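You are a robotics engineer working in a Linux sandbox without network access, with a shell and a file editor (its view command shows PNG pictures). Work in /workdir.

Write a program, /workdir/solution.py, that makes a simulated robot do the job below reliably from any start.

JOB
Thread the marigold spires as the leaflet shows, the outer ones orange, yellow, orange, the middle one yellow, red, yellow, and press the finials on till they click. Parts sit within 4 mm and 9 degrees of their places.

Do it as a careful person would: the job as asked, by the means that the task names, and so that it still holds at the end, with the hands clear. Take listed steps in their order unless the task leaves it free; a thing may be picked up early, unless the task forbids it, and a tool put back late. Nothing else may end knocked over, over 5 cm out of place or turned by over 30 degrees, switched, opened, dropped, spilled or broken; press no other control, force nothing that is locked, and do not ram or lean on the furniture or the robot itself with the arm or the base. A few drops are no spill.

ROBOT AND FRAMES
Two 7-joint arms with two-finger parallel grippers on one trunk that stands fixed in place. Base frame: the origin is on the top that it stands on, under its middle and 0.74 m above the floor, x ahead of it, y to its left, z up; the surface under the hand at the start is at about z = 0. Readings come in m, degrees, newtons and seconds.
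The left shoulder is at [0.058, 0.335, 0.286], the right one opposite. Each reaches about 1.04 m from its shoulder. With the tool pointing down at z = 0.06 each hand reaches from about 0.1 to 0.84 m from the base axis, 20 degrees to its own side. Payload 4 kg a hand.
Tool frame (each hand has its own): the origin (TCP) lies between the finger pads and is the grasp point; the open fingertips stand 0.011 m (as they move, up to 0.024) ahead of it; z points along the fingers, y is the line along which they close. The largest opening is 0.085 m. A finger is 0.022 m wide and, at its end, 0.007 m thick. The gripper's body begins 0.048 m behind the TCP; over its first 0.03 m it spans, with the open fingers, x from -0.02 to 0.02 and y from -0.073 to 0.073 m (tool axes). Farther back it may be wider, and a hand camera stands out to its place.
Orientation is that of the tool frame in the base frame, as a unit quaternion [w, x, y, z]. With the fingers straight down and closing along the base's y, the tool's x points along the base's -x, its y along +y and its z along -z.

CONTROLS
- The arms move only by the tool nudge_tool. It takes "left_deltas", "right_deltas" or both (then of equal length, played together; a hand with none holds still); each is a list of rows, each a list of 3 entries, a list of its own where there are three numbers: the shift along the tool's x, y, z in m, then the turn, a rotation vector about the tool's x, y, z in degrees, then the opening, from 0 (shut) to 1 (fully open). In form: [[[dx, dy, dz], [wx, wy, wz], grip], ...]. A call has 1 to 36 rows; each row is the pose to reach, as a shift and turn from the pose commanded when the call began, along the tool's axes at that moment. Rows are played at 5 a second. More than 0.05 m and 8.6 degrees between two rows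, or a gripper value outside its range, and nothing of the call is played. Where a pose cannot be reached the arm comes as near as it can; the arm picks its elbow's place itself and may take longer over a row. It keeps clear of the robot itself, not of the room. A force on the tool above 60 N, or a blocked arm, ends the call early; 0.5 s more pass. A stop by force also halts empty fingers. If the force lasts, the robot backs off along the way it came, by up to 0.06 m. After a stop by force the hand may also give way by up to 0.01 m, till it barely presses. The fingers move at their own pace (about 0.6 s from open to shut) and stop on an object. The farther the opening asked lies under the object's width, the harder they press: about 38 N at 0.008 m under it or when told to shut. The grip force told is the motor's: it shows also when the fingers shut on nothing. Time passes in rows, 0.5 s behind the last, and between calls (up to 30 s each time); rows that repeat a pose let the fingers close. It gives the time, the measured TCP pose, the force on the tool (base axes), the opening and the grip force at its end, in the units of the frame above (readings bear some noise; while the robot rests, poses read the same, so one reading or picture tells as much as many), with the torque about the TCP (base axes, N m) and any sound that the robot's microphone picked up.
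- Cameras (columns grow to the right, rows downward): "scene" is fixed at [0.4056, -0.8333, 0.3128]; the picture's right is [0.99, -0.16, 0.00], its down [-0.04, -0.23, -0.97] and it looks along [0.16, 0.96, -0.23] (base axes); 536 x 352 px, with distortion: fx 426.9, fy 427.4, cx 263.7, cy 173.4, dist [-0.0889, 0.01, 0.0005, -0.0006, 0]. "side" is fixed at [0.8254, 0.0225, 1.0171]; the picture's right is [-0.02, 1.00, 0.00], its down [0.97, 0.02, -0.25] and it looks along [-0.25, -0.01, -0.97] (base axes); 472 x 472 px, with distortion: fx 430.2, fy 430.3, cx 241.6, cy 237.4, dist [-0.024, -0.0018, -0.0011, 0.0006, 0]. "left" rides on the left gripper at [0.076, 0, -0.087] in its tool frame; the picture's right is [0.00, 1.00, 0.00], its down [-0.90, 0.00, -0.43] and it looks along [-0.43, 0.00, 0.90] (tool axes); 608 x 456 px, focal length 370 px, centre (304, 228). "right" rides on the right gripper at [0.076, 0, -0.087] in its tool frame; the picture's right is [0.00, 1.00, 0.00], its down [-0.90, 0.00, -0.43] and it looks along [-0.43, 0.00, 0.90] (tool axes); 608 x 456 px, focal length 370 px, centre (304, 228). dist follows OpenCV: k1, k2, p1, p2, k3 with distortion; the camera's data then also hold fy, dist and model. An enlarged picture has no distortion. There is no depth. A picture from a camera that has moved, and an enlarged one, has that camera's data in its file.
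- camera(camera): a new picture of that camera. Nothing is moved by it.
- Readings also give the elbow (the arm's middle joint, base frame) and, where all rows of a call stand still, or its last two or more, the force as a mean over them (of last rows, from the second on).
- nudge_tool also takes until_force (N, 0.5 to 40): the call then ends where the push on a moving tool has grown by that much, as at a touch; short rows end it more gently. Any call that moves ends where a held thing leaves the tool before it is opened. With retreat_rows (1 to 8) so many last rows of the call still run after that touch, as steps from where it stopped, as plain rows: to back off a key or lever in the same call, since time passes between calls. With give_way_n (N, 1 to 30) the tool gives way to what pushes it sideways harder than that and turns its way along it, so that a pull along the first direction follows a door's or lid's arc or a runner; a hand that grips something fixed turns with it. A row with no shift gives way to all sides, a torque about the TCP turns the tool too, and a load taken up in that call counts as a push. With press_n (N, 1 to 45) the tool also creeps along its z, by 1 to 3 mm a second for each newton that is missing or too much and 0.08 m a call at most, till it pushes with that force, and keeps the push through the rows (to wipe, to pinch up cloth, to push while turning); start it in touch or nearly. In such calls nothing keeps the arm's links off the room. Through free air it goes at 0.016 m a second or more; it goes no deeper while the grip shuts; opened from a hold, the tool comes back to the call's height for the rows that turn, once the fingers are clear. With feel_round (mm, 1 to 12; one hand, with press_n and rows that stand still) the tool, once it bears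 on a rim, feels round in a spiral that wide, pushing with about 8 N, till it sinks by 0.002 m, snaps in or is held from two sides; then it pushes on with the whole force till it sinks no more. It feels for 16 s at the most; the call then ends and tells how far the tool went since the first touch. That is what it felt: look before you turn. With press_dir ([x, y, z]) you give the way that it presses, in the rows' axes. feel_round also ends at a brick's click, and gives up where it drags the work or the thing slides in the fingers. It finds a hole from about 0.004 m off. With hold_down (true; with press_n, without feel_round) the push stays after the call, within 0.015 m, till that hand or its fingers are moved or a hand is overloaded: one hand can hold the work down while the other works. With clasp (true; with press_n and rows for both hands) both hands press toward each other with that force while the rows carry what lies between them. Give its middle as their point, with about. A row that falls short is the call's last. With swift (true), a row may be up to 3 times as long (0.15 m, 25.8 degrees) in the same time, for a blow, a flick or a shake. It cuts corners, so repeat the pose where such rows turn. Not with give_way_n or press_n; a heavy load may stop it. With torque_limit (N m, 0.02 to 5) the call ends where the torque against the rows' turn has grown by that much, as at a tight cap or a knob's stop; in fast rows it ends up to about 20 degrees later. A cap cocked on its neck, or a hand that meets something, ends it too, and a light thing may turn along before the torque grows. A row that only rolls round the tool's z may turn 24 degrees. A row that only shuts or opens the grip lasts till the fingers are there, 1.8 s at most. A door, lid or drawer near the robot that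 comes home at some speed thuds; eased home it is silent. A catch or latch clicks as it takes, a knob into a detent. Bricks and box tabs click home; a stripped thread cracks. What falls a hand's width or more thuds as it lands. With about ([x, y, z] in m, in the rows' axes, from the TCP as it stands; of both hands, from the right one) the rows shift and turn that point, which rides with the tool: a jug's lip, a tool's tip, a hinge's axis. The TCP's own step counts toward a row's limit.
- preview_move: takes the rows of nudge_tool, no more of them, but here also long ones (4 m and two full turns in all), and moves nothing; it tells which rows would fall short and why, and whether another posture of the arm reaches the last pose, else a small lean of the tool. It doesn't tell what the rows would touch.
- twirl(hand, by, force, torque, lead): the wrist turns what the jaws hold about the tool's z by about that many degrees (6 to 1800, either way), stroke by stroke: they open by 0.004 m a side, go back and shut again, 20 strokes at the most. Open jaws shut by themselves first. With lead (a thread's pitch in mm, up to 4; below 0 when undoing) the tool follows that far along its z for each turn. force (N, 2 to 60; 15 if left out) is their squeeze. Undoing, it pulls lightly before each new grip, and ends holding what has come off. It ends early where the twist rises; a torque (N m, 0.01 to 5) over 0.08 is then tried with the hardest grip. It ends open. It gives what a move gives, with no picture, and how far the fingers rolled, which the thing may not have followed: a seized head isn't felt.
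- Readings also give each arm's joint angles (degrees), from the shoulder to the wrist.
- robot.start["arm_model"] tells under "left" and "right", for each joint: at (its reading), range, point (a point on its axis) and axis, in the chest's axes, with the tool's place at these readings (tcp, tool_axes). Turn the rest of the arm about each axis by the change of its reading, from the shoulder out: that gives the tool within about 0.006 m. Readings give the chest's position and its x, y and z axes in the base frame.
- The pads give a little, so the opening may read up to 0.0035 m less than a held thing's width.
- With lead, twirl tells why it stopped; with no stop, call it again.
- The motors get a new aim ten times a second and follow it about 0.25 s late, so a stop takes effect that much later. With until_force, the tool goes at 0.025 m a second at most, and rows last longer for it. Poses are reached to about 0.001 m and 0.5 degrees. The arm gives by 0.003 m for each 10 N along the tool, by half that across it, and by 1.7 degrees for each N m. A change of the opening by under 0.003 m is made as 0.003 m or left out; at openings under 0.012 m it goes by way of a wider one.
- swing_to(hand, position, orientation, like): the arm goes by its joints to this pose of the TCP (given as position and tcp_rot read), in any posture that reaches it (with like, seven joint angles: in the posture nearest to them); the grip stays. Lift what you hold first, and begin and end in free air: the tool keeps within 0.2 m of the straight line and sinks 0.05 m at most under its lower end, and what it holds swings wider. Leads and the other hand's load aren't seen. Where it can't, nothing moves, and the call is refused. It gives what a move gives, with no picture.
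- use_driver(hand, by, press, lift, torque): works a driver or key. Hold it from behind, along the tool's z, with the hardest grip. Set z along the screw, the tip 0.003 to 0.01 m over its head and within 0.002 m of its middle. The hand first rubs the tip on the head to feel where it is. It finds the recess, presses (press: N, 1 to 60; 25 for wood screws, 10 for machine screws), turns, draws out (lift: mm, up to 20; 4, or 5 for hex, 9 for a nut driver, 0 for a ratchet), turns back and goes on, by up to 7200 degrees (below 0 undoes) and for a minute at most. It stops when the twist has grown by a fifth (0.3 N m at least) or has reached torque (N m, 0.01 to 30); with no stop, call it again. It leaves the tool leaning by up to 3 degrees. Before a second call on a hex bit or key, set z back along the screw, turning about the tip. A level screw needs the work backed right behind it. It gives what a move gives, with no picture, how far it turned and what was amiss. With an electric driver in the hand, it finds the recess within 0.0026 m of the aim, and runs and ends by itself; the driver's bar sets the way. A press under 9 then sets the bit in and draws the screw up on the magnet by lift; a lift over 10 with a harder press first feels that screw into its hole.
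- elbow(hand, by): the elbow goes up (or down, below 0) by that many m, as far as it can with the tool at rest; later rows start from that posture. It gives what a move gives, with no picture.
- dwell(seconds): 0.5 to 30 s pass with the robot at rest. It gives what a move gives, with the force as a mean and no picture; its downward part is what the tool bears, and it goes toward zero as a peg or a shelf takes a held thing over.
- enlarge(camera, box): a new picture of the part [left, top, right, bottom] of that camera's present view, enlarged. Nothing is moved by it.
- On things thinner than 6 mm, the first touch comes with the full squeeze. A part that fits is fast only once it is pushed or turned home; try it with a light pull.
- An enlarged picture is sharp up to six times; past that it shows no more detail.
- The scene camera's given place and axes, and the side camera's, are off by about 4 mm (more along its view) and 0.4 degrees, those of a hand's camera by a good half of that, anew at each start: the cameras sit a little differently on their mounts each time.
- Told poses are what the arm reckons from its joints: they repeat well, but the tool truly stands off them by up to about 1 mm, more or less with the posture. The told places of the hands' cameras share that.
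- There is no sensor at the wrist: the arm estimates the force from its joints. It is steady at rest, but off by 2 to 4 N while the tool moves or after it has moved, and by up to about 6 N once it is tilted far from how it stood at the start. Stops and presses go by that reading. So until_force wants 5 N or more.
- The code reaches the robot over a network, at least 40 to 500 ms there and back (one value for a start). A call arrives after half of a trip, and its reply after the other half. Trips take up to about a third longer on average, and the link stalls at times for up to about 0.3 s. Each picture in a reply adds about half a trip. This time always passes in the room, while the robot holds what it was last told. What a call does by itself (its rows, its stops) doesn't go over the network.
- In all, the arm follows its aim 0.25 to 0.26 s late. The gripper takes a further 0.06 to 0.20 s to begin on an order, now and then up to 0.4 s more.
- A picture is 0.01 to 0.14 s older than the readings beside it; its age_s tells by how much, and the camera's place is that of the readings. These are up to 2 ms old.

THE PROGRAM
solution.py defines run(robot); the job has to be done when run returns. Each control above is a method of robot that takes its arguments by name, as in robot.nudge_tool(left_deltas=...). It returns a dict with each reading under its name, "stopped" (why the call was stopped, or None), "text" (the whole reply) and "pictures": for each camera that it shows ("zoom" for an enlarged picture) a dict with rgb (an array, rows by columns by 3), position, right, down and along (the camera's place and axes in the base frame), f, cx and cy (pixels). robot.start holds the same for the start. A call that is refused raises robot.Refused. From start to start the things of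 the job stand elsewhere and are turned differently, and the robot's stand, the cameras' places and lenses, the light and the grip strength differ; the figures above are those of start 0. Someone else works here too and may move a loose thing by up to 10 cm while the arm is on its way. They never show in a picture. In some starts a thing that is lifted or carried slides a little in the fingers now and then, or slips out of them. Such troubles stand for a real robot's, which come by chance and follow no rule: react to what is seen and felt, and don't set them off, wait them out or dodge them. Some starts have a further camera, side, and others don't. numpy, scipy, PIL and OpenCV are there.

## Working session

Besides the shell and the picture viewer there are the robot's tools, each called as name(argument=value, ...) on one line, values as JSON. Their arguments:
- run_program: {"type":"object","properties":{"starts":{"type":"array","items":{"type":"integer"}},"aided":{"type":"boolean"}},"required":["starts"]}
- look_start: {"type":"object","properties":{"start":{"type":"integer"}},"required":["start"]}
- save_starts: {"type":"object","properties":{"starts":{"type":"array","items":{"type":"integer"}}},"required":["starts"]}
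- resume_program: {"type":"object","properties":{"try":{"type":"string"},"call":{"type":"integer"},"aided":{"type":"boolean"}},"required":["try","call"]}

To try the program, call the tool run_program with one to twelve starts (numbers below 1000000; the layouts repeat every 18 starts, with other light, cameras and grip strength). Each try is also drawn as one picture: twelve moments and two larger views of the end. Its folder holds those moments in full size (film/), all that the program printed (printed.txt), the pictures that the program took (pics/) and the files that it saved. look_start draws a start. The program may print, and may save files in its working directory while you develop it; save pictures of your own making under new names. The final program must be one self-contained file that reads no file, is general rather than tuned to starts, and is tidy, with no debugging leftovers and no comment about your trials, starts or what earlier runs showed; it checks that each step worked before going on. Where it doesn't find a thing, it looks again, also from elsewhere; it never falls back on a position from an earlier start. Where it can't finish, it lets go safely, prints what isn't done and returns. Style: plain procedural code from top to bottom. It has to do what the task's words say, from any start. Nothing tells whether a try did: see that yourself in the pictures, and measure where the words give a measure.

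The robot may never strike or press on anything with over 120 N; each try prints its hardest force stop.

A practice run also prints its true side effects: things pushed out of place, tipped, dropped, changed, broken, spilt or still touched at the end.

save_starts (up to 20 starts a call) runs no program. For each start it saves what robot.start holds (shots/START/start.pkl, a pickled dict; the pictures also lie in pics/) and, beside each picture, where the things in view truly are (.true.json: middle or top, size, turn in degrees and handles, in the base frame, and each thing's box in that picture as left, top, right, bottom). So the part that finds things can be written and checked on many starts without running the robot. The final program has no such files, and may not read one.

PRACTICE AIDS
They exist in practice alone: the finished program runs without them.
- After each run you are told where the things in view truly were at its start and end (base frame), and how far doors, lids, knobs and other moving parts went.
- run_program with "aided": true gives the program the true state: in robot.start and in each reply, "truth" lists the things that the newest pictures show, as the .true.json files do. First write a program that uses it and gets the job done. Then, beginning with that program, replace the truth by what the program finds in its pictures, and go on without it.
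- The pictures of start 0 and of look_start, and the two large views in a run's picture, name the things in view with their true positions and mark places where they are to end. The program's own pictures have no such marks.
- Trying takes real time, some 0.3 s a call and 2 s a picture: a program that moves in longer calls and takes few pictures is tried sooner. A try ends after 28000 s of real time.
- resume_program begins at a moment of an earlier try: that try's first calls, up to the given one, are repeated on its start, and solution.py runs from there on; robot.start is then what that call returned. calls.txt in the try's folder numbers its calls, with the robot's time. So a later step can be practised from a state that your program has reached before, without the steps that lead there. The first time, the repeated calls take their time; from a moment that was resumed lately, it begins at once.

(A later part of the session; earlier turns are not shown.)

View /workdir/runs/008_start9/film.png

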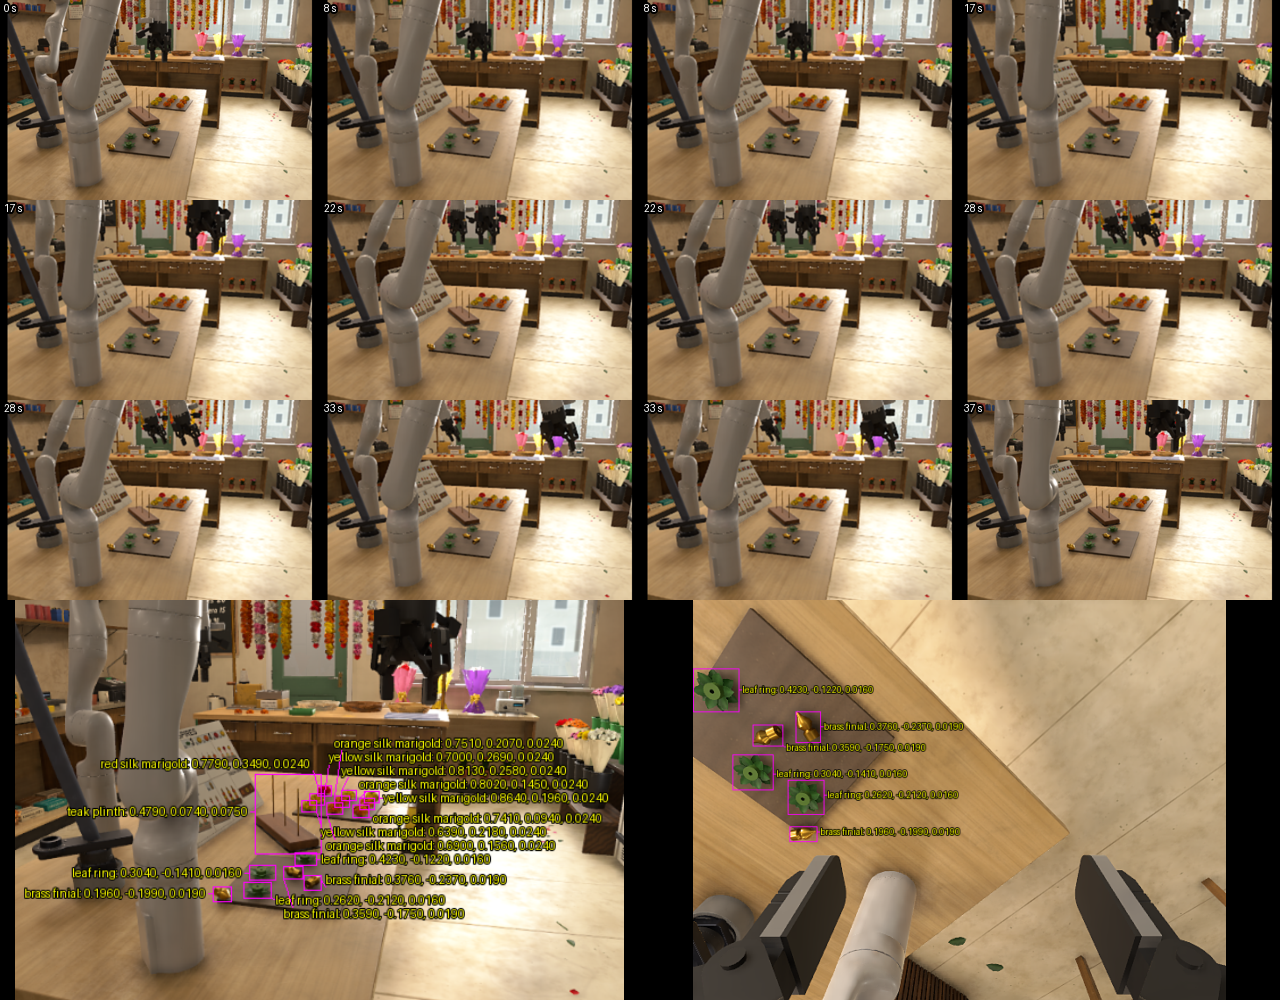

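run_program(starts=[1,2,3,4,5,6,7,8], aided=true)

```text
start 1: the program ran to its end; ended at 33 s after 25 calls; force stops 0; side effects: none; picture: runs/009_start1/film.png
truly, at the start (base frame, m): teak plinth middle [0.437, -0.096, 0.075], turned 70.0 degrees; leaf ring middle [0.354, -0.444, 0.015], turned -156.0 degrees; leaf ring middle [0.368, -0.284, 0.016], turned -80.0 degrees; leaf ring middle [0.578, -0.282, 0.016], turned -166.0 degrees; orange silk marigold middle [0.564, 0.121, 0.024], turned -176.0 degrees; yellow silk marigold middle [0.552, 0.28, 0.024], turned -136.0 degrees; orange silk marigold middle [0.558, 0.2, 0.024], turned -96.0 degrees; yellow silk marigold middle [0.472, 0.274, 0.024], turned -56.0 degrees; red silk marigold middle [0.379, 0.285, 0.024], turned -75.0 degrees; yellow silk marigold middle [0.405, 0.108, 0.024], turned 24.0 degrees; orange silk marigold middle [0.485, 0.114, 0.024], turned 64.0 degrees; yellow silk marigold middle [0.399, 0.188, 0.024], turned 104.0 degrees; orange silk marigold middle [0.478, 0.194, 0.024], turned 144.0 degrees; brass finial middle [0.611, -0.49, 0.012], turned 17.0 degrees; brass finial middle [0.642, -0.416, 0.01], turned 163.0 degrees; brass finial middle [0.612, -0.345, 0.011], turned -21.0 degrees
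truly, at the end (base frame, m): teak plinth middle [0.437, -0.096, 0.075], turned 70.0 degrees; leaf ring middle [0.354, -0.444, 0.015], turned -156.0 degrees; leaf ring middle [0.368, -0.284, 0.016], turned -80.0 degrees; leaf ring middle [0.578, -0.282, 0.016], turned -166.0 degrees; orange silk marigold middle [0.564, 0.121, 0.024], turned -176.0 degrees; yellow silk marigold middle [0.552, 0.28, 0.024], turned -136.0 degrees; orange silk marigold middle [0.558, 0.2, 0.024], turned -96.0 degrees; yellow silk marigold middle [0.472, 0.274, 0.024], turned -56.0 degrees; red silk marigold middle [0.379, 0.285, 0.024], turned -75.0 degrees; yellow silk marigold middle [0.405, 0.108, 0.024], turned 24.0 degrees; orange silk marigold middle [0.485, 0.114, 0.024], turned 64.0 degrees; yellow silk marigold middle [0.399, 0.188, 0.024], turned 104.0 degrees; orange silk marigold middle [0.478, 0.194, 0.024], turned 144.0 degrees; brass finial middle [0.611, -0.49, 0.012], turned 17.0 degrees; brass finial middle [0.642, -0.416, 0.01], turned 163.0 degrees; brass finial middle [0.612, -0.345, 0.011], turned -21.0 degrees

start 2: the program ran to its end; ended at 33 s after 25 calls; force stops 0; side effects: none; picture: runs/009_start2/film.png
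truly, at the start (base frame, m): teak plinth middle [0.426, 0.006, 0.075], turned 145.0 degrees; leaf ring middle [0.313, -0.132, 0.016], turned 83.0 degrees; leaf ring middle [0.201, -0.115, 0.016], turned -44.0 degrees; leaf ring middle [0.309, -0.349, 0.013], turned 165.0 degrees; orange silk marigold middle [0.667, 0.104, 0.024], turned 127.0 degrees; yellow silk marigold middle [0.795, 0.2, 0.024], turned 167.0 degrees; orange silk marigold middle [0.731, 0.152, 0.024], turned -153.0 degrees; yellow silk marigold middle [0.748, 0.264, 0.024], turned -113.0 degrees; red silk marigold middle [0.704, 0.347, 0.024], turned -12.0 degrees; yellow silk marigold middle [0.572, 0.232, 0.024], turned -33.0 degrees; orange silk marigold middle [0.619, 0.168, 0.024], turned 7.0 degrees; yellow silk marigold middle [0.636, 0.28, 0.024], turned 47.0 degrees; orange silk marigold middle [0.683, 0.216, 0.024], turned 87.0 degrees; brass finial middle [0.272, -0.239, 0.018], turned -135.0 degrees; brass finial middle [0.332, -0.208, 0.019], turned 172.0 degrees; brass finial middle [0.42, -0.096, 0.01], turned -118.0 degrees
truly, at the end (base frame, m): teak plinth middle [0.426, 0.006, 0.075], turned 145.0 degrees; leaf ring middle [0.313, -0.132, 0.016], turned 83.0 degrees; leaf ring middle [0.201, -0.115, 0.016], turned -44.0 degrees; leaf ring middle [0.309, -0.349, 0.013], turned 165.0 degrees; orange silk marigold middle [0.667, 0.104, 0.024], turned 127.0 degrees; yellow silk marigold middle [0.795, 0.2, 0.024], turned 167.0 degrees; orange silk marigold middle [0.731, 0.152, 0.024], turned -153.0 degrees; yellow silk marigold middle [0.748, 0.264, 0.024], turned -113.0 degrees; red silk marigold middle [0.704, 0.347, 0.024], turned -12.0 degrees; yellow silk marigold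 middle [0.572, 0.232, 0.024], turned -33.0 degrees; orange silk marigold middle [0.619, 0.168, 0.024], turned 7.0 degrees; yellow silk marigold middle [0.636, 0.28, 0.024], turned 47.0 degrees; orange silk marigold middle [0.683, 0.216, 0.024], turned 87.0 degrees; brass finial middle [0.272, -0.239, 0.018], turned -135.0 degrees; brass finial middle [0.332, -0.208, 0.019], turned 172.0 degrees; brass finial middle [0.42, -0.096, 0.01], turned -118.0 degrees

start 3: the program ran to its end; ended at 32 s after 25 calls; force stops 0; side effects: none; picture: runs/009_start3/film.png
truly, at the start (base frame, m): teak plinth middle [0.547, 0.11, 0.075], turned 163.0 degrees; leaf ring middle [0.209, -0.092, 0.016], turned 50.0 degrees; leaf ring middle [0.389, -0.243, 0.016], turned 124.0 degrees; leaf ring middle [0.319, 0.028, 0.014], turned 160.0 degrees; orange silk marigold middle [0.718, 0.163, 0.024], turned 125.0 degrees; yellow silk marigold middle [0.848, 0.255, 0.024], turned 165.0 degrees; orange silk marigold middle [0.783, 0.209, 0.024], turned -155.0 degrees; yellow silk marigold middle [0.802, 0.321, 0.024], turned -115.0 degrees; red silk marigold middle [0.754, 0.425, 0.024], turned 152.0 degrees; yellow silk marigold middle [0.626, 0.294, 0.024], turned -35.0 degrees; orange silk marigold middle [0.672, 0.229, 0.024], turned 5.0 degrees; yellow silk marigold middle [0.691, 0.34, 0.024], turned 45.0 degrees; orange silk marigold middle [0.737, 0.275, 0.024], turned 85.0 degrees; brass finial middle [0.237, -0.153, 0.018], turned 123.0 degrees; brass finial middle [0.352, -0.168, 0.018], turned -75.0 degrees; brass finial middle [0.436, -0.187, 0.018], turned -159.0 degrees
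truly, at the end (base frame, m): teak plinth middle [0.547, 0.11, 0.075], turned 163.0 degrees; leaf ring middle [0.209, -0.092, 0.016], turned 50.0 degrees; leaf ring middle [0.389, -0.243, 0.016], turned 124.0 degrees; leaf ring middle [0.319, 0.028, 0.014], turned 160.0 degrees; orange silk marigold middle [0.718, 0.163, 0.024], turned 125.0 degrees; yellow silk marigold middle [0.848, 0.255, 0.024], turned 165.0 degrees; orange silk marigold middle [0.783, 0.209, 0.024], turned -155.0 degrees; yellow silk marigold middle [0.802, 0.321, 0.024], turned -115.0 degrees; red silk marigold middle [0.754, 0.425, 0.024], turned 152.0 degrees; yellow silk marigold middle [0.626, 0.294, 0.024], turned -35.0 degrees; orange silk marigold middle [0.672, 0.229, 0.024], turned 5.0 degrees; yellow silk marigold middle [0.691, 0.34, 0.024], turned 45.0 degrees; orange silk marigold middle [0.737, 0.275, 0.024], turned 85.0 degrees; brass finial middle [0.237, -0.153, 0.018], turned 123.0 degrees; brass finial middle [0.352, -0.168, 0.018], turned -75.0 degrees; brass finial middle [0.436, -0.187, 0.018], turned -159.0 degrees

start 4: the program ran to its end; ended at 36 s after 25 calls; force stops 0; side effects: none; picture: runs/009_start4/film.png
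truly, at the start (base frame, m): teak plinth middle [0.518, 0.132, 0.075], turned -157.0 degrees; leaf ring middle [0.207, -0.125, 0.016], turned -59.0 degrees; leaf ring middle [0.251, -0.046, 0.016], turned 81.0 degrees; leaf ring middle [0.34, 0.039, 0.016], turned 44.0 degrees; orange silk marigold middle [0.757, 0.17, 0.024], turned 135.0 degrees; yellow silk marigold middle [0.87, 0.283, 0.024], turned 175.0 degrees; orange silk marigold middle [0.813, 0.226, 0.024], turned -145.0 degrees; yellow silk marigold middle [0.813, 0.339, 0.024], turned -105.0 degrees; red silk marigold middle [0.78, 0.424, 0.024], turned 129.0 degrees; yellow silk marigold middle [0.643, 0.283, 0.024], turned -25.0 degrees; orange silk marigold middle [0.7, 0.226, 0.024], turned 15.0 degrees; yellow silk marigold middle [0.7, 0.339, 0.024], turned 55.0 degrees; orange silk marigold middle [0.757, 0.283, 0.024], turned 95.0 degrees; brass finial middle [0.321, -0.224, 0.019], turned -41.0 degrees; brass finial middle [0.354, -0.14, 0.019], turned -81.0 degrees; brass finial middle [0.507, -0.152, 0.01], turned -24.0 degrees
truly, at the end (base frame, m): teak plinth middle [0.518, 0.132, 0.075], turned -157.0 degrees; leaf ring middle [0.207, -0.125, 0.016], turned -59.0 degrees; leaf ring middle [0.251, -0.046, 0.016], turned 81.0 degrees; leaf ring middle [0.34, 0.039, 0.016], turned 44.0 degrees; orange silk marigold middle [0.757, 0.17, 0.024], turned 135.0 degrees; yellow silk marigold middle [0.87, 0.283, 0.024], turned 175.0 degrees; orange silk marigold middle [0.813, 0.226, 0.024], turned -145.0 degrees; yellow silk marigold middle [0.813, 0.339, 0.024], turned -105.0 degrees; red silk marigold middle [0.78, 0.424, 0.024], turned 129.0 degrees; yellow silk marigold middle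 [0.643, 0.283, 0.024], turned -25.0 degrees; orange silk marigold middle [0.7, 0.226, 0.024], turned 15.0 degrees; yellow silk marigold middle [0.7, 0.339, 0.024], turned 55.0 degrees; orange silk marigold middle [0.757, 0.283, 0.024], turned 95.0 degrees; brass finial middle [0.321, -0.224, 0.019], turned -41.0 degrees; brass finial middle [0.354, -0.14, 0.019], turned -81.0 degrees; brass finial middle [0.507, -0.152, 0.01], turned -24.0 degrees

start 5: the program ran to its end; ended at 36 s after 25 calls; force stops 0; side effects: none; picture: runs/009_start5/film.png
truly, at the start (base frame, m): teak plinth middle [0.503, 0.013, 0.075], turned 122.0 degrees; leaf ring middle [0.478, -0.277, 0.008], turned 142.0 degrees; leaf ring middle [0.314, -0.288, 0.016], turned 70.0 degrees; leaf ring middle [0.195, -0.187, 0.016], turned 163.0 degrees; orange silk marigold middle [0.755, 0.093, 0.024], turned 147.0 degrees; yellow silk marigold middle [0.842, 0.227, 0.024], turned -173.0 degrees; orange silk marigold middle [0.798, 0.16, 0.024], turned -133.0 degrees; yellow silk marigold middle [0.775, 0.27, 0.024], turned -93.0 degrees; red silk marigold middle [0.726, 0.342, 0.024], turned 78.0 degrees; yellow silk marigold middle [0.621, 0.18, 0.024], turned -13.0 degrees; orange silk marigold middle [0.688, 0.136, 0.024], turned 27.0 degrees; yellow silk marigold middle [0.664, 0.247, 0.024], turned 67.0 degrees; orange silk marigold middle [0.731, 0.203, 0.024], turned 107.0 degrees; brass finial middle [0.371, -0.299, 0.019], turned 148.0 degrees; brass finial middle [0.349, -0.203, 0.019], turned 178.0 degrees; brass finial middle [0.395, -0.132, 0.019], turned -22.0 degrees
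truly, at the end (base frame, m): teak plinth middle [0.503, 0.013, 0.075], turned 122.0 degrees; leaf ring middle [0.478, -0.277, 0.008], turned 142.0 degrees; leaf ring middle [0.314, -0.288, 0.016], turned 70.0 degrees; leaf ring middle [0.195, -0.187, 0.016], turned 163.0 degrees; orange silk marigold middle [0.755, 0.093, 0.024], turned 147.0 degrees; yellow silk marigold middle [0.842, 0.227, 0.024], turned -173.0 degrees; orange silk marigold middle [0.798, 0.16, 0.024], turned -133.0 degrees; yellow silk marigold middle [0.775, 0.27, 0.024], turned -93.0 degrees; red silk marigold middle [0.726, 0.342, 0.024], turned 78.0 degrees; yellow silk marigold middle [0.621, 0.18, 0.024], turned -13.0 degrees; orange silk marigold middle [0.688, 0.136, 0.024], turned 27.0 degrees; yellow silk marigold middle [0.664, 0.247, 0.024], turned 67.0 degrees; orange silk marigold middle [0.731, 0.203, 0.024], turned 107.0 degrees; brass finial middle [0.371, -0.299, 0.019], turned 148.0 degrees; brass finial middle [0.349, -0.203, 0.019], turned 178.0 degrees; brass finial middle [0.395, -0.132, 0.019], turned -22.0 degrees

start 6: the program ran to its end; ended at 38 s after 25 calls; force stops 0; side effects: none; picture: runs/009_start6/film.png
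truly, at the start (base frame, m): teak plinth middle [0.499, 0.069, 0.075], turned -124.0 degrees; leaf ring middle [0.188, -0.171, 0.014], turned 19.0 degrees; leaf ring middle [0.305, -0.202, 0.016], turned 97.0 degrees; leaf ring middle [0.404, -0.321, 0.013], turned -29.0 degrees; orange silk marigold middle [0.746, 0.118, 0.024], turned 131.0 degrees; yellow silk marigold middle [0.867, 0.222, 0.024], turned 171.0 degrees; orange silk marigold middle [0.807, 0.17, 0.024], turned -149.0 degrees; yellow silk marigold middle [0.815, 0.283, 0.024], turned -109.0 degrees; red silk marigold middle [0.736, 0.372, 0.024], turned 102.0 degrees; yellow silk marigold middle [0.642, 0.24, 0.024], turned -29.0 degrees; orange silk marigold middle [0.694, 0.179, 0.024], turned 11.0 degrees; yellow silk marigold middle [0.703, 0.292, 0.024], turned 51.0 degrees; orange silk marigold middle [0.755, 0.231, 0.024], turned 91.0 degrees; brass finial middle [0.249, -0.135, 0.018], turned 1.0 degrees; brass finial middle [0.346, -0.141, 0.018], turned -151.0 degrees; brass finial middle [0.536, -0.238, 0.011], turned 125.0 degrees
truly, at the end (base frame, m): teak plinth middle [0.499, 0.069, 0.075], turned -124.0 degrees; leaf ring middle [0.188, -0.171, 0.014], turned 19.0 degrees; leaf ring middle [0.305, -0.202, 0.016], turned 97.0 degrees; leaf ring middle [0.404, -0.321, 0.013], turned -29.0 degrees; orange silk marigold middle [0.746, 0.118, 0.024], turned 131.0 degrees; yellow silk marigold middle [0.867, 0.222, 0.024], turned 171.0 degrees; orange silk marigold middle [0.807, 0.17, 0.024], turned -149.0 degrees; yellow silk marigold middle [0.815, 0.283, 0.024], turned -109.0 degrees; red silk marigold middle [0.736, 0.372, 0.024], turned 102.0 degrees; yellow silk marigold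 middle [0.642, 0.24, 0.024], turned -29.0 degrees; orange silk marigold middle [0.694, 0.179, 0.024], turned 11.0 degrees; yellow silk marigold middle [0.703, 0.292, 0.024], turned 51.0 degrees; orange silk marigold middle [0.755, 0.231, 0.024], turned 91.0 degrees; brass finial middle [0.249, -0.135, 0.018], turned 1.0 degrees; brass finial middle [0.346, -0.141, 0.018], turned -151.0 degrees; brass finial middle [0.536, -0.238, 0.011], turned 125.0 degrees

start 7: the program ran to its end; ended at 39 s after 25 calls; force stops 0; side effects: none; picture: runs/009_start7/film.png
truly, at the start (base frame, m): teak plinth middle [0.45, 0.033, 0.075], turned 141.0 degrees; leaf ring middle [0.31, -0.214, 0.016], turned -85.0 degrees; leaf ring middle [0.243, -0.13, 0.013], turned 64.0 degrees; leaf ring middle [0.439, -0.223, 0.016], turned 25.0 degrees; orange silk marigold middle [0.744, 0.101, 0.024], turned 145.0 degrees; yellow silk marigold middle [0.848, 0.224, 0.024], turned -172.0 degrees; orange silk marigold middle [0.79, 0.167, 0.024], turned -135.0 degrees; yellow silk marigold middle [0.771, 0.278, 0.024], turned -95.0 degrees; red silk marigold middle [0.705, 0.324, 0.024], turned -55.0 degrees; yellow silk marigold middle [0.613, 0.193, 0.024], turned -15.0 degrees; orange silk marigold middle [0.679, 0.147, 0.024], turned 25.0 degrees; yellow silk marigold middle [0.659, 0.259, 0.024], turned 65.0 degrees; orange silk marigold middle [0.725, 0.213, 0.024], turned 105.0 degrees; brass finial middle [0.387, -0.327, 0.018], turned 77.0 degrees; brass finial middle [0.422, -0.302, 0.018], turned -29.0 degrees; brass finial middle [0.473, -0.108, 0.01], turned -100.0 degrees
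truly, at the end (base frame, m): teak plinth middle [0.45, 0.033, 0.075], turned 141.0 degrees; leaf ring middle [0.31, -0.214, 0.016], turned -85.0 degrees; leaf ring middle [0.243, -0.13, 0.013], turned 64.0 degrees; leaf ring middle [0.439, -0.223, 0.016], turned 25.0 degrees; orange silk marigold middle [0.744, 0.101, 0.024], turned 145.0 degrees; yellow silk marigold middle [0.848, 0.224, 0.024], turned -172.0 degrees; orange silk marigold middle [0.79, 0.167, 0.024], turned -135.0 degrees; yellow silk marigold middle [0.771, 0.278, 0.024], turned -95.0 degrees; red silk marigold middle [0.705, 0.324, 0.024], turned -55.0 degrees; yellow silk marigold middle [0.613, 0.193, 0.024], turned -15.0 degrees; orange silk marigold middle [0.679, 0.147, 0.024], turned 25.0 degrees; yellow silk marigold middle [0.659, 0.259, 0.024], turned 65.0 degrees; orange silk marigold middle [0.725, 0.213, 0.024], turned 105.0 degrees; brass finial middle [0.387, -0.327, 0.018], turned 77.0 degrees; brass finial middle [0.422, -0.302, 0.018], turned -29.0 degrees; brass finial middle [0.473, -0.108, 0.01], turned -100.0 degrees

start 8: the program ran to its end; ended at 31 s after 25 calls; force stops 0; side effects: none; picture: runs/009_start8/film.png
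truly, at the start (base frame, m): teak plinth middle [0.499, 0.009, 0.075], turned 83.0 degrees; leaf ring middle [0.718, -0.256, 0.015], turned 65.0 degrees; leaf ring middle [0.464, -0.308, 0.013], turned 92.0 degrees; leaf ring middle [0.543, -0.268, 0.016], turned 10.0 degrees; orange silk marigold middle [0.664, 0.229, 0.024], turned -171.0 degrees; yellow silk marigold middle [0.64, 0.387, 0.024], turned -131.0 degrees; orange silk marigold middle [0.652, 0.308, 0.024], turned -91.0 degrees; yellow silk marigold middle [0.561, 0.375, 0.024], turned -51.0 degrees; red silk marigold middle [0.459, 0.371, 0.024], turned -10.0 degrees; yellow silk marigold middle [0.506, 0.204, 0.024], turned 29.0 degrees; orange silk marigold middle [0.585, 0.217, 0.024], turned 69.0 degrees; yellow silk marigold middle [0.494, 0.284, 0.024], turned 109.0 degrees; orange silk marigold middle [0.573, 0.296, 0.024], turned 149.0 degrees; brass finial middle [0.641, -0.404, 0.018], turned 12.0 degrees; brass finial middle [0.654, -0.352, 0.018], turned 135.0 degrees; brass finial middle [0.702, -0.134, 0.01], turned -109.0 degrees
truly, at the end (base frame, m): teak plinth middle [0.499, 0.009, 0.075], turned 83.0 degrees; leaf ring middle [0.718, -0.256, 0.015], turned 65.0 degrees; leaf ring middle [0.464, -0.308, 0.013], turned 92.0 degrees; leaf ring middle [0.543, -0.268, 0.016], turned 10.0 degrees; orange silk marigold middle [0.664, 0.229, 0.024], turned -171.0 degrees; yellow silk marigold middle [0.64, 0.387, 0.024], turned -131.0 degrees; orange silk marigold middle [0.652, 0.308, 0.024], turned -91.0 degrees; yellow silk marigold middle [0.561, 0.375, 0.024], turned -51.0 degrees; red silk marigold middle [0.459, 0.371, 0.024], turned -10.0 degrees; yellow silk marigold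 middle [0.506, 0.204, 0.024], turned 29.0 degrees; orange silk marigold middle [0.585, 0.217, 0.024], turned 69.0 degrees; yellow silk marigold middle [0.494, 0.284, 0.024], turned 109.0 degrees; orange silk marigold middle [0.573, 0.296, 0.024], turned 149.0 degrees; brass finial middle [0.641, -0.404, 0.018], turned 12.0 degrees; brass finial middle [0.654, -0.352, 0.018], turned 135.0 degrees; brass finial middle [0.702, -0.134, 0.01], turned -109.0 degrees
```

run_program(starts=[10,11,12,13,14,15,16,17], aided=true)

```text
start 10: the program ran to its end; ended at 35 s after 25 calls; force stops 0; side effects: none; picture: runs/010_start10/film.png
truly, at the start (base frame, m): teak plinth middle [0.553, 0.01, 0.075], turned -141.0 degrees; leaf ring middle [0.283, -0.259, 0.016], turned -170.0 degrees; leaf ring middle [0.221, -0.142, 0.014], turned 37.0 degrees; leaf ring middle [0.489, -0.224, 0.016], turned 130.0 degrees; orange silk marigold middle [0.733, 0.095, 0.024], turned 130.0 degrees; yellow silk marigold middle [0.854, 0.199, 0.024], turned 170.0 degrees; orange silk marigold middle [0.793, 0.147, 0.024], turned -150.0 degrees; yellow silk marigold middle [0.802, 0.259, 0.024], turned -110.0 degrees; red silk marigold middle [0.75, 0.32, 0.024], turned -70.0 degrees; yellow silk marigold middle [0.611, 0.204, 0.024], turned 145.0 degrees; orange silk marigold middle [0.681, 0.156, 0.024], turned 10.0 degrees; yellow silk marigold middle [0.69, 0.268, 0.024], turned 50.0 degrees; orange silk marigold middle [0.742, 0.207, 0.024], turned 90.0 degrees; brass finial middle [0.414, -0.363, 0.01], turned 145.0 degrees; brass finial middle [0.402, -0.192, 0.019], turned -63.0 degrees; brass finial middle [0.424, -0.148, 0.018], turned 172.0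 degrees
truly, at the end (base frame, m): teak plinth middle [0.553, 0.01, 0.075], turned -141.0 degrees; leaf ring middle [0.283, -0.259, 0.016], turned -170.0 degrees; leaf ring middle [0.221, -0.142, 0.014], turned 37.0 degrees; leaf ring middle [0.489, -0.224, 0.016], turned 130.0 degrees; orange silk marigold middle [0.733, 0.095, 0.024], turned 130.0 degrees; yellow silk marigold middle [0.854, 0.199, 0.024], turned 170.0 degrees; orange silk marigold middle [0.793, 0.147, 0.024], turned -150.0 degrees; yellow silk marigold middle [0.802, 0.259, 0.024], turned -110.0 degrees; red silk marigold middle [0.75, 0.32, 0.024], turned -70.0 degrees; yellow silk marigold middle [0.611, 0.204, 0.024], turned 145.0 degrees; orange silk marigold middle [0.681, 0.156, 0.024], turned 10.0 degrees; yellow silk marigold middle [0.69, 0.268, 0.024], turned 50.0 degrees; orange silk marigold middle [0.742, 0.207, 0.024], turned 90.0 degrees; brass finial middle [0.414, -0.363, 0.01], turned 145.0 degrees; brass finial middle [0.402, -0.192, 0.019], turned -63.0 degrees; brass finial middle [0.424, -0.148, 0.018], turned 172.0 degrees

start 11: the program ran to its end; ended at 32 s after 25 calls; force stops 0; side effects: none; picture: runs/010_start11/film.png
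truly, at the start (base frame, m): teak plinth middle [0.535, 0.005, 0.075], turned 100.0 degrees; leaf ring middle [0.265, -0.123, 0.016], turned 47.0 degrees; leaf ring middle [0.418, -0.29, 0.016], turned 84.0 degrees; leaf ring middle [0.342, -0.031, 0.015], turned 1.0 degrees; orange silk marigold middle [0.703, 0.113, 0.024], turned 123.0 degrees; yellow silk marigold middle [0.837, 0.175, 0.024], turned -63.0 degrees; orange silk marigold middle [0.769, 0.157, 0.024], turned -157.0 degrees; yellow silk marigold middle [0.792, 0.268, 0.024], turned -117.0 degrees; red silk marigold middle [0.752, 0.354, 0.024], turned 31.0 degrees; yellow silk marigold middle [0.614, 0.247, 0.024], turned -37.0 degrees; orange silk marigold middle [0.658, 0.18, 0.024], turned 3.0 degrees; yellow silk marigold middle [0.681, 0.291, 0.024], turned 43.0 degrees; orange silk marigold middle [0.725, 0.224, 0.024], turned 83.0 degrees; brass finial middle [0.362, -0.242, 0.018], turned -166.0 degrees; brass finial middle [0.383, -0.202, 0.018], turned -123.0 degrees; brass finial middle [0.517, -0.252, 0.01], turned -49.0 degrees
truly, at the end (base frame, m): teak plinth middle [0.535, 0.005, 0.075], turned 100.0 degrees; leaf ring middle [0.265, -0.123, 0.016], turned 47.0 degrees; leaf ring middle [0.418, -0.29, 0.016], turned 84.0 degrees; leaf ring middle [0.342, -0.031, 0.015], turned 1.0 degrees; orange silk marigold middle [0.703, 0.113, 0.024], turned 123.0 degrees; yellow silk marigold middle [0.837, 0.175, 0.024], turned -63.0 degrees; orange silk marigold middle [0.769, 0.157, 0.024], turned -157.0 degrees; yellow silk marigold middle [0.792, 0.268, 0.024], turned -117.0 degrees; red silk marigold middle [0.752, 0.354, 0.024], turned 31.0 degrees; yellow silk marigold middle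 [0.614, 0.247, 0.024], turned -37.0 degrees; orange silk marigold middle [0.658, 0.18, 0.024], turned 3.0 degrees; yellow silk marigold middle [0.681, 0.291, 0.024], turned 43.0 degrees; orange silk marigold middle [0.725, 0.224, 0.024], turned 83.0 degrees; brass finial middle [0.362, -0.242, 0.018], turned -166.0 degrees; brass finial middle [0.383, -0.202, 0.018], turned -123.0 degrees; brass finial middle [0.517, -0.252, 0.01], turned -49.0 degrees

start 12: the program ran to its end; ended at 31 s after 25 calls; force stops 0; side effects: none; picture: runs/010_start12/film.png
truly, at the start (base frame, m): teak plinth middle [0.568, -0.024, 0.075], turned 109.0 degrees; leaf ring middle [0.324, -0.191, 0.016], turned -3.0 degrees; leaf ring middle [0.241, -0.139, 0.015], turned 49.0 degrees; leaf ring middle [0.353, -0.053, 0.016], turned -10.0 degrees; orange silk marigold middle [0.74, 0.106, 0.024], turned 132.0 degrees; yellow silk marigold middle [0.859, 0.213, 0.024], turned 172.0 degrees; orange silk marigold middle [0.8, 0.16, 0.024], turned -148.0 degrees; yellow silk marigold middle [0.806, 0.273, 0.024], turned -108.0 degrees; red silk marigold middle [0.741, 0.362, 0.024], turned 79.0 degrees; yellow silk marigold middle [0.633, 0.225, 0.024], turned -28.0 degrees; orange silk marigold middle [0.687, 0.166, 0.024], turned 12.0 degrees; yellow silk marigold middle [0.693, 0.278, 0.024], turned 52.0 degrees; orange silk marigold middle [0.746, 0.219, 0.024], turned 92.0 degrees; brass finial middle [0.277, -0.273, 0.018], turned -41.0 degrees; brass finial middle [0.431, -0.331, 0.011], turned -30.0 degrees; brass finial middle [0.438, -0.243, 0.018], turned 113.0 degrees
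truly, at the end (base frame, m): teak plinth middle [0.568, -0.024, 0.075], turned 109.0 degrees; leaf ring middle [0.324, -0.191, 0.016], turned -3.0 degrees; leaf ring middle [0.241, -0.139, 0.015], turned 49.0 degrees; leaf ring middle [0.353, -0.053, 0.016], turned -10.0 degrees; orange silk marigold middle [0.74, 0.106, 0.024], turned 132.0 degrees; yellow silk marigold middle [0.859, 0.213, 0.024], turned 172.0 degrees; orange silk marigold middle [0.8, 0.16, 0.024], turned -148.0 degrees; yellow silk marigold middle [0.806, 0.273, 0.024], turned -108.0 degrees; red silk marigold middle [0.741, 0.362, 0.024], turned 79.0 degrees; yellow silk marigold middle [0.633, 0.225, 0.024], turned -28.0 degrees; orange silk marigold middle [0.687, 0.166, 0.024], turned 12.0 degrees; yellow silk marigold middle [0.693, 0.278, 0.024], turned 52.0 degrees; orange silk marigold middle [0.746, 0.219, 0.024], turned 92.0 degrees; brass finial middle [0.277, -0.273, 0.018], turned -41.0 degrees; brass finial middle [0.431, -0.331, 0.011], turned -30.0 degrees; brass finial middle [0.438, -0.243, 0.018], turned 113.0 degrees

start 13: the program ran to its end; ended at 39 s after 25 calls; force stops 0; side effects: none; picture: runs/010_start13/film.png
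truly, at the start (base frame, m): teak plinth middle [0.532, 0.1, 0.075], turned 95.0 degrees; leaf ring middle [0.252, -0.163, 0.016], turned -167.0 degrees; leaf ring middle [0.332, -0.268, 0.016], turned -132.0 degrees; leaf ring middle [0.314, 0.012, 0.016], turned -50.0 degrees; orange silk marigold middle [0.757, 0.17, 0.024], turned 135.0 degrees; yellow silk marigold middle [0.87, 0.283, 0.024], turned 175.0 degrees; orange silk marigold middle [0.813, 0.226, 0.024], turned -145.0 degrees; yellow silk marigold middle [0.813, 0.339, 0.024], turned -105.0 degrees; red silk marigold middle [0.767, 0.438, 0.024], turned 141.0 degrees; yellow silk marigold middle [0.643, 0.283, 0.024], turned -25.0 degrees; orange silk marigold middle [0.7, 0.226, 0.024], turned 15.0 degrees; yellow silk marigold middle [0.7, 0.339, 0.024], turned 55.0 degrees; orange silk marigold middle [0.757, 0.283, 0.024], turned 95.0 degrees; brass finial middle [0.383, -0.207, 0.019], turned 90.0 degrees; brass finial middle [0.41, -0.09, 0.018], turned -100.0 degrees; brass finial middle [0.497, -0.054, 0.01], turned -112.0 degrees
truly, at the end (base frame, m): teak plinth middle [0.532, 0.1, 0.075], turned 95.0 degrees; leaf ring middle [0.252, -0.163, 0.016], turned -167.0 degrees; leaf ring middle [0.332, -0.268, 0.016], turned -132.0 degrees; leaf ring middle [0.314, 0.012, 0.016], turned -50.0 degrees; orange silk marigold middle [0.757, 0.17, 0.024], turned 135.0 degrees; yellow silk marigold middle [0.87, 0.283, 0.024], turned 175.0 degrees; orange silk marigold middle [0.813, 0.226, 0.024], turned -145.0 degrees; yellow silk marigold middle [0.813, 0.339, 0.024], turned -105.0 degrees; red silk marigold middle [0.767, 0.438, 0.024], turned 141.0 degrees; yellow silk marigold middle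 [0.643, 0.283, 0.024], turned -25.0 degrees; orange silk marigold middle [0.7, 0.226, 0.024], turned 15.0 degrees; yellow silk marigold middle [0.7, 0.339, 0.024], turned 55.0 degrees; orange silk marigold middle [0.757, 0.283, 0.024], turned 95.0 degrees; brass finial middle [0.383, -0.207, 0.019], turned 90.0 degrees; brass finial middle [0.41, -0.09, 0.018], turned -100.0 degrees; brass finial middle [0.497, -0.054, 0.01], turned -112.0 degrees

start 14: the program ran to its end; ended at 32 s after 25 calls; force stops 0; side effects: none; picture: runs/010_start14/film.png
truly, at the start (base frame, m): teak plinth middle [0.544, 0.149, 0.075], turned 112.0 degrees; leaf ring middle [0.95, 0.149, 0.016], turned -12.0 degrees; leaf ring middle [0.898, 0.248, 0.016], turned 137.0 degrees; leaf ring middle [0.735, 0.233, 0.016], turned 59.0 degrees; orange silk marigold middle [0.354, 0.283, 0.024], turned -97.0 degrees; yellow silk marigold middle [0.195, 0.302, 0.024], turned -57.0 degrees; orange silk marigold middle [0.274, 0.293, 0.024], turned -17.0 degrees; yellow silk marigold middle [0.185, 0.223, 0.024], turned 23.0 degrees; red silk marigold middle [0.155, 0.147, 0.024], turned -2.0 degrees; yellow silk marigold middle [0.334, 0.124, 0.024], turned 103.0 degrees; orange silk marigold middle [0.344, 0.204, 0.024], turned 143.0 degrees; yellow silk marigold middle [0.255, 0.134, 0.024], turned -177.0 degrees; orange silk marigold middle [0.265, 0.213, 0.024], turned -137.0 degrees; brass finial middle [0.945, 0.348, 0.019], turned 39.0 degrees; brass finial middle [0.826, 0.39, 0.01], turned -68.0 degrees; brass finial middle [0.767, 0.405, 0.01], turned -69.0 degrees
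truly, at the end (base frame, m): teak plinth middle [0.544, 0.149, 0.075], turned 112.0 degrees; leaf ring middle [0.95, 0.149, 0.016], turned -12.0 degrees; leaf ring middle [0.898, 0.248, 0.016], turned 137.0 degrees; leaf ring middle [0.735, 0.233, 0.016], turned 59.0 degrees; orange silk marigold middle [0.354, 0.283, 0.024], turned -97.0 degrees; yellow silk marigold middle [0.195, 0.302, 0.024], turned -57.0 degrees; orange silk marigold middle [0.274, 0.293, 0.024], turned -17.0 degrees; yellow silk marigold middle [0.185, 0.223, 0.024], turned 23.0 degrees; red silk marigold middle [0.155, 0.147, 0.024], turned -2.0 degrees; yellow silk marigold middle [0.334, 0.124, 0.024], turned 103.0 degrees; orange silk marigold middle [0.344, 0.204, 0.024], turned 143.0 degrees; yellow silk marigold middle [0.255, 0.134, 0.024], turned -177.0 degrees; orange silk marigold middle [0.265, 0.213, 0.024], turned -137.0 degrees; brass finial middle [0.945, 0.348, 0.019], turned 39.0 degrees; brass finial middle [0.826, 0.39, 0.01], turned -68.0 degrees; brass finial middle [0.767, 0.405, 0.01], turned -69.0 degrees

start 15: the program ran to its end; ended at 34 s after 25 calls; force stops 0; side effects: none; picture: runs/010_start15/film.png
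truly, at the start (base frame, m): teak plinth middle [0.514, 0.012, 0.075], turned -47.0 degrees; leaf ring middle [0.548, -0.355, 0.016], turned -5.0 degrees; leaf ring middle [0.51, -0.266, 0.016], turned -158.0 degrees; leaf ring middle [0.534, -0.187, 0.016], turned -133.0 degrees; orange silk marigold middle [0.649, 0.221, 0.024], turned -175.0 degrees; yellow silk marigold middle [0.636, 0.381, 0.024], turned -135.0 degrees; orange silk marigold middle [0.642, 0.301, 0.024], turned -95.0 degrees; yellow silk marigold middle [0.556, 0.374, 0.024], turned -55.0 degrees; red silk marigold middle [0.472, 0.393, 0.024], turned 176.0 degrees; yellow silk marigold middle [0.489, 0.208, 0.024], turned 25.0 degrees; orange silk marigold middle [0.569, 0.215, 0.024], turned 65.0 degrees; yellow silk marigold middle [0.483, 0.288, 0.024], turned 105.0 degrees; orange silk marigold middle [0.562, 0.294, 0.024], turned 145.0 degrees; brass finial middle [0.641, -0.379, 0.019], turned 90.0 degrees; brass finial middle [0.628, -0.298, 0.019], turned 67.0 degrees; brass finial middle [0.621, -0.176, 0.019], turned 102.0 degrees
truly, at the end (base frame, m): teak plinth middle [0.514, 0.012, 0.075], turned -47.0 degrees; leaf ring middle [0.548, -0.355, 0.016], turned -5.0 degrees; leaf ring middle [0.51, -0.266, 0.016], turned -158.0 degrees; leaf ring middle [0.534, -0.187, 0.016], turned -133.0 degrees; orange silk marigold middle [0.649, 0.221, 0.024], turned -175.0 degrees; yellow silk marigold middle [0.636, 0.381, 0.024], turned -135.0 degrees; orange silk marigold middle [0.642, 0.301, 0.024], turned -95.0 degrees; yellow silk marigold middle [0.556, 0.374, 0.024], turned -55.0 degrees; red silk marigold middle [0.472, 0.393, 0.024], turned 176.0 degrees; yellow silk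 marigold middle [0.489, 0.208, 0.024], turned 25.0 degrees; orange silk marigold middle [0.569, 0.215, 0.024], turned 65.0 degrees; yellow silk marigold middle [0.483, 0.288, 0.024], turned 105.0 degrees; orange silk marigold middle [0.562, 0.294, 0.024], turned 145.0 degrees; brass finial middle [0.641, -0.379, 0.019], turned 90.0 degrees; brass finial middle [0.628, -0.298, 0.019], turned 67.0 degrees; brass finial middle [0.621, -0.176, 0.019], turned 102.0 degrees

start 16: the program ran to its end; ended at 32 s after 25 calls; force stops 0; side effects: none; picture: runs/010_start16/film.png
truly, at the start (base frame, m): teak plinth middle [0.456, 0.058, 0.075], turned 135.0 degrees; leaf ring middle [0.242, -0.12, 0.013], turned 84.0 degrees; leaf ring middle [0.344, -0.05, 0.016], turned 52.0 degrees; leaf ring middle [0.407, -0.124, 0.016], turned -122.0 degrees; orange silk marigold middle [0.704, 0.104, 0.024], turned 128.0 degrees; yellow silk marigold middle [0.85, 0.171, 0.024], turned -40.0 degrees; orange silk marigold middle [0.767, 0.153, 0.024], turned -152.0 degrees; yellow silk marigold middle [0.781, 0.265, 0.024], turned -112.0 degrees; red silk marigold middle [0.719, 0.356, 0.024], turned 13.0 degrees; yellow silk marigold middle [0.606, 0.229, 0.024], turned -32.0 degrees; orange silk marigold middle [0.655, 0.166, 0.024], turned 8.0 degrees; yellow silk marigold middle [0.669, 0.279, 0.024], turned 48.0 degrees; orange silk marigold middle [0.718, 0.216, 0.024], turned 88.0 degrees; brass finial middle [0.336, -0.262, 0.019], turned -102.0 degrees; brass finial middle [0.392, -0.269, 0.019], turned 147.0 degrees; brass finial middle [0.444, -0.245, 0.019], turned -95.0 degrees
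truly, at the end (base frame, m): teak plinth middle [0.456, 0.058, 0.075], turned 135.0 degrees; leaf ring middle [0.242, -0.12, 0.013], turned 84.0 degrees; leaf ring middle [0.344, -0.05, 0.016], turned 52.0 degrees; leaf ring middle [0.407, -0.124, 0.016], turned -122.0 degrees; orange silk marigold middle [0.704, 0.104, 0.024], turned 128.0 degrees; yellow silk marigold middle [0.85, 0.171, 0.024], turned -40.0 degrees; orange silk marigold middle [0.767, 0.153, 0.024], turned -152.0 degrees; yellow silk marigold middle [0.781, 0.265, 0.024], turned -112.0 degrees; red silk marigold middle [0.719, 0.356, 0.024], turned 13.0 degrees; yellow silk marigold middle [0.606, 0.229, 0.024], turned -32.0 degrees; orange silk marigold middle [0.655, 0.166, 0.024], turned 8.0 degrees; yellow silk marigold middle [0.669, 0.279, 0.024], turned 48.0 degrees; orange silk marigold middle [0.718, 0.216, 0.024], turned 88.0 degrees; brass finial middle [0.336, -0.262, 0.019], turned -102.0 degrees; brass finial middle [0.392, -0.269, 0.019], turned 147.0 degrees; brass finial middle [0.444, -0.245, 0.019], turned -95.0 degrees

start 17: the program ran to its end; ended at 33 s after 25 calls; force stops 0; side effects: none; picture: runs/010_start17/film.png
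truly, at the start (base frame, m): teak plinth middle [0.502, 0.09, 0.075], turned 153.0 degrees; leaf ring middle [0.502, -0.215, 0.016], turned -37.0 degrees; leaf ring middle [0.355, -0.236, 0.016], turned 169.0 degrees; leaf ring middle [0.339, -0.052, 0.016], turned 104.0 degrees; orange silk marigold middle [0.751, 0.089, 0.024], turned 141.0 degrees; yellow silk marigold middle [0.877, 0.191, 0.024], turned 145.0 degrees; orange silk marigold middle [0.802, 0.152, 0.024], turned -139.0 degrees; yellow silk marigold middle [0.79, 0.264, 0.024], turned -99.0 degrees; red silk marigold middle [0.713, 0.305, 0.024], turned 143.0 degrees; yellow silk marigold middle [0.627, 0.19, 0.024], turned -19.0 degrees; orange silk marigold middle [0.689, 0.14, 0.024], turned 21.0 degrees; yellow silk marigold middle [0.678, 0.252, 0.024], turned 61.0 degrees; orange silk marigold middle [0.74, 0.202, 0.024], turned 101.0 degrees; brass finial middle [0.258, -0.189, 0.019], turned -132.0 degrees; brass finial middle [0.435, -0.296, 0.01], turned -42.0 degrees; brass finial middle [0.467, -0.171, 0.029], turned 132.0 degrees
truly, at the end (base frame, m): teak plinth middle [0.502, 0.09, 0.075], turned 153.0 degrees; leaf ring middle [0.502, -0.215, 0.016], turned -37.0 degrees; leaf ring middle [0.355, -0.236, 0.016], turned 169.0 degrees; leaf ring middle [0.339, -0.052, 0.016], turned 104.0 degrees; orange silk marigold middle [0.751, 0.089, 0.024], turned 141.0 degrees; yellow silk marigold middle [0.877, 0.191, 0.024], turned 145.0 degrees; orange silk marigold middle [0.802, 0.152, 0.024], turned -139.0 degrees; yellow silk marigold middle [0.79, 0.264, 0.024], turned -99.0 degrees; red silk marigold middle [0.713, 0.305, 0.024], turned 143.0 degrees; yellow silk marigold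 middle [0.627, 0.19, 0.024], turned -19.0 degrees; orange silk marigold middle [0.689, 0.14, 0.024], turned 21.0 degrees; yellow silk marigold middle [0.678, 0.252, 0.024], turned 61.0 degrees; orange silk marigold middle [0.74, 0.202, 0.024], turned 101.0 degrees; brass finial middle [0.258, -0.189, 0.019], turned -132.0 degrees; brass finial middle [0.435, -0.296, 0.01], turned -42.0 degrees; brass finial middle [0.467, -0.171, 0.029], turned 132.0 degrees
```

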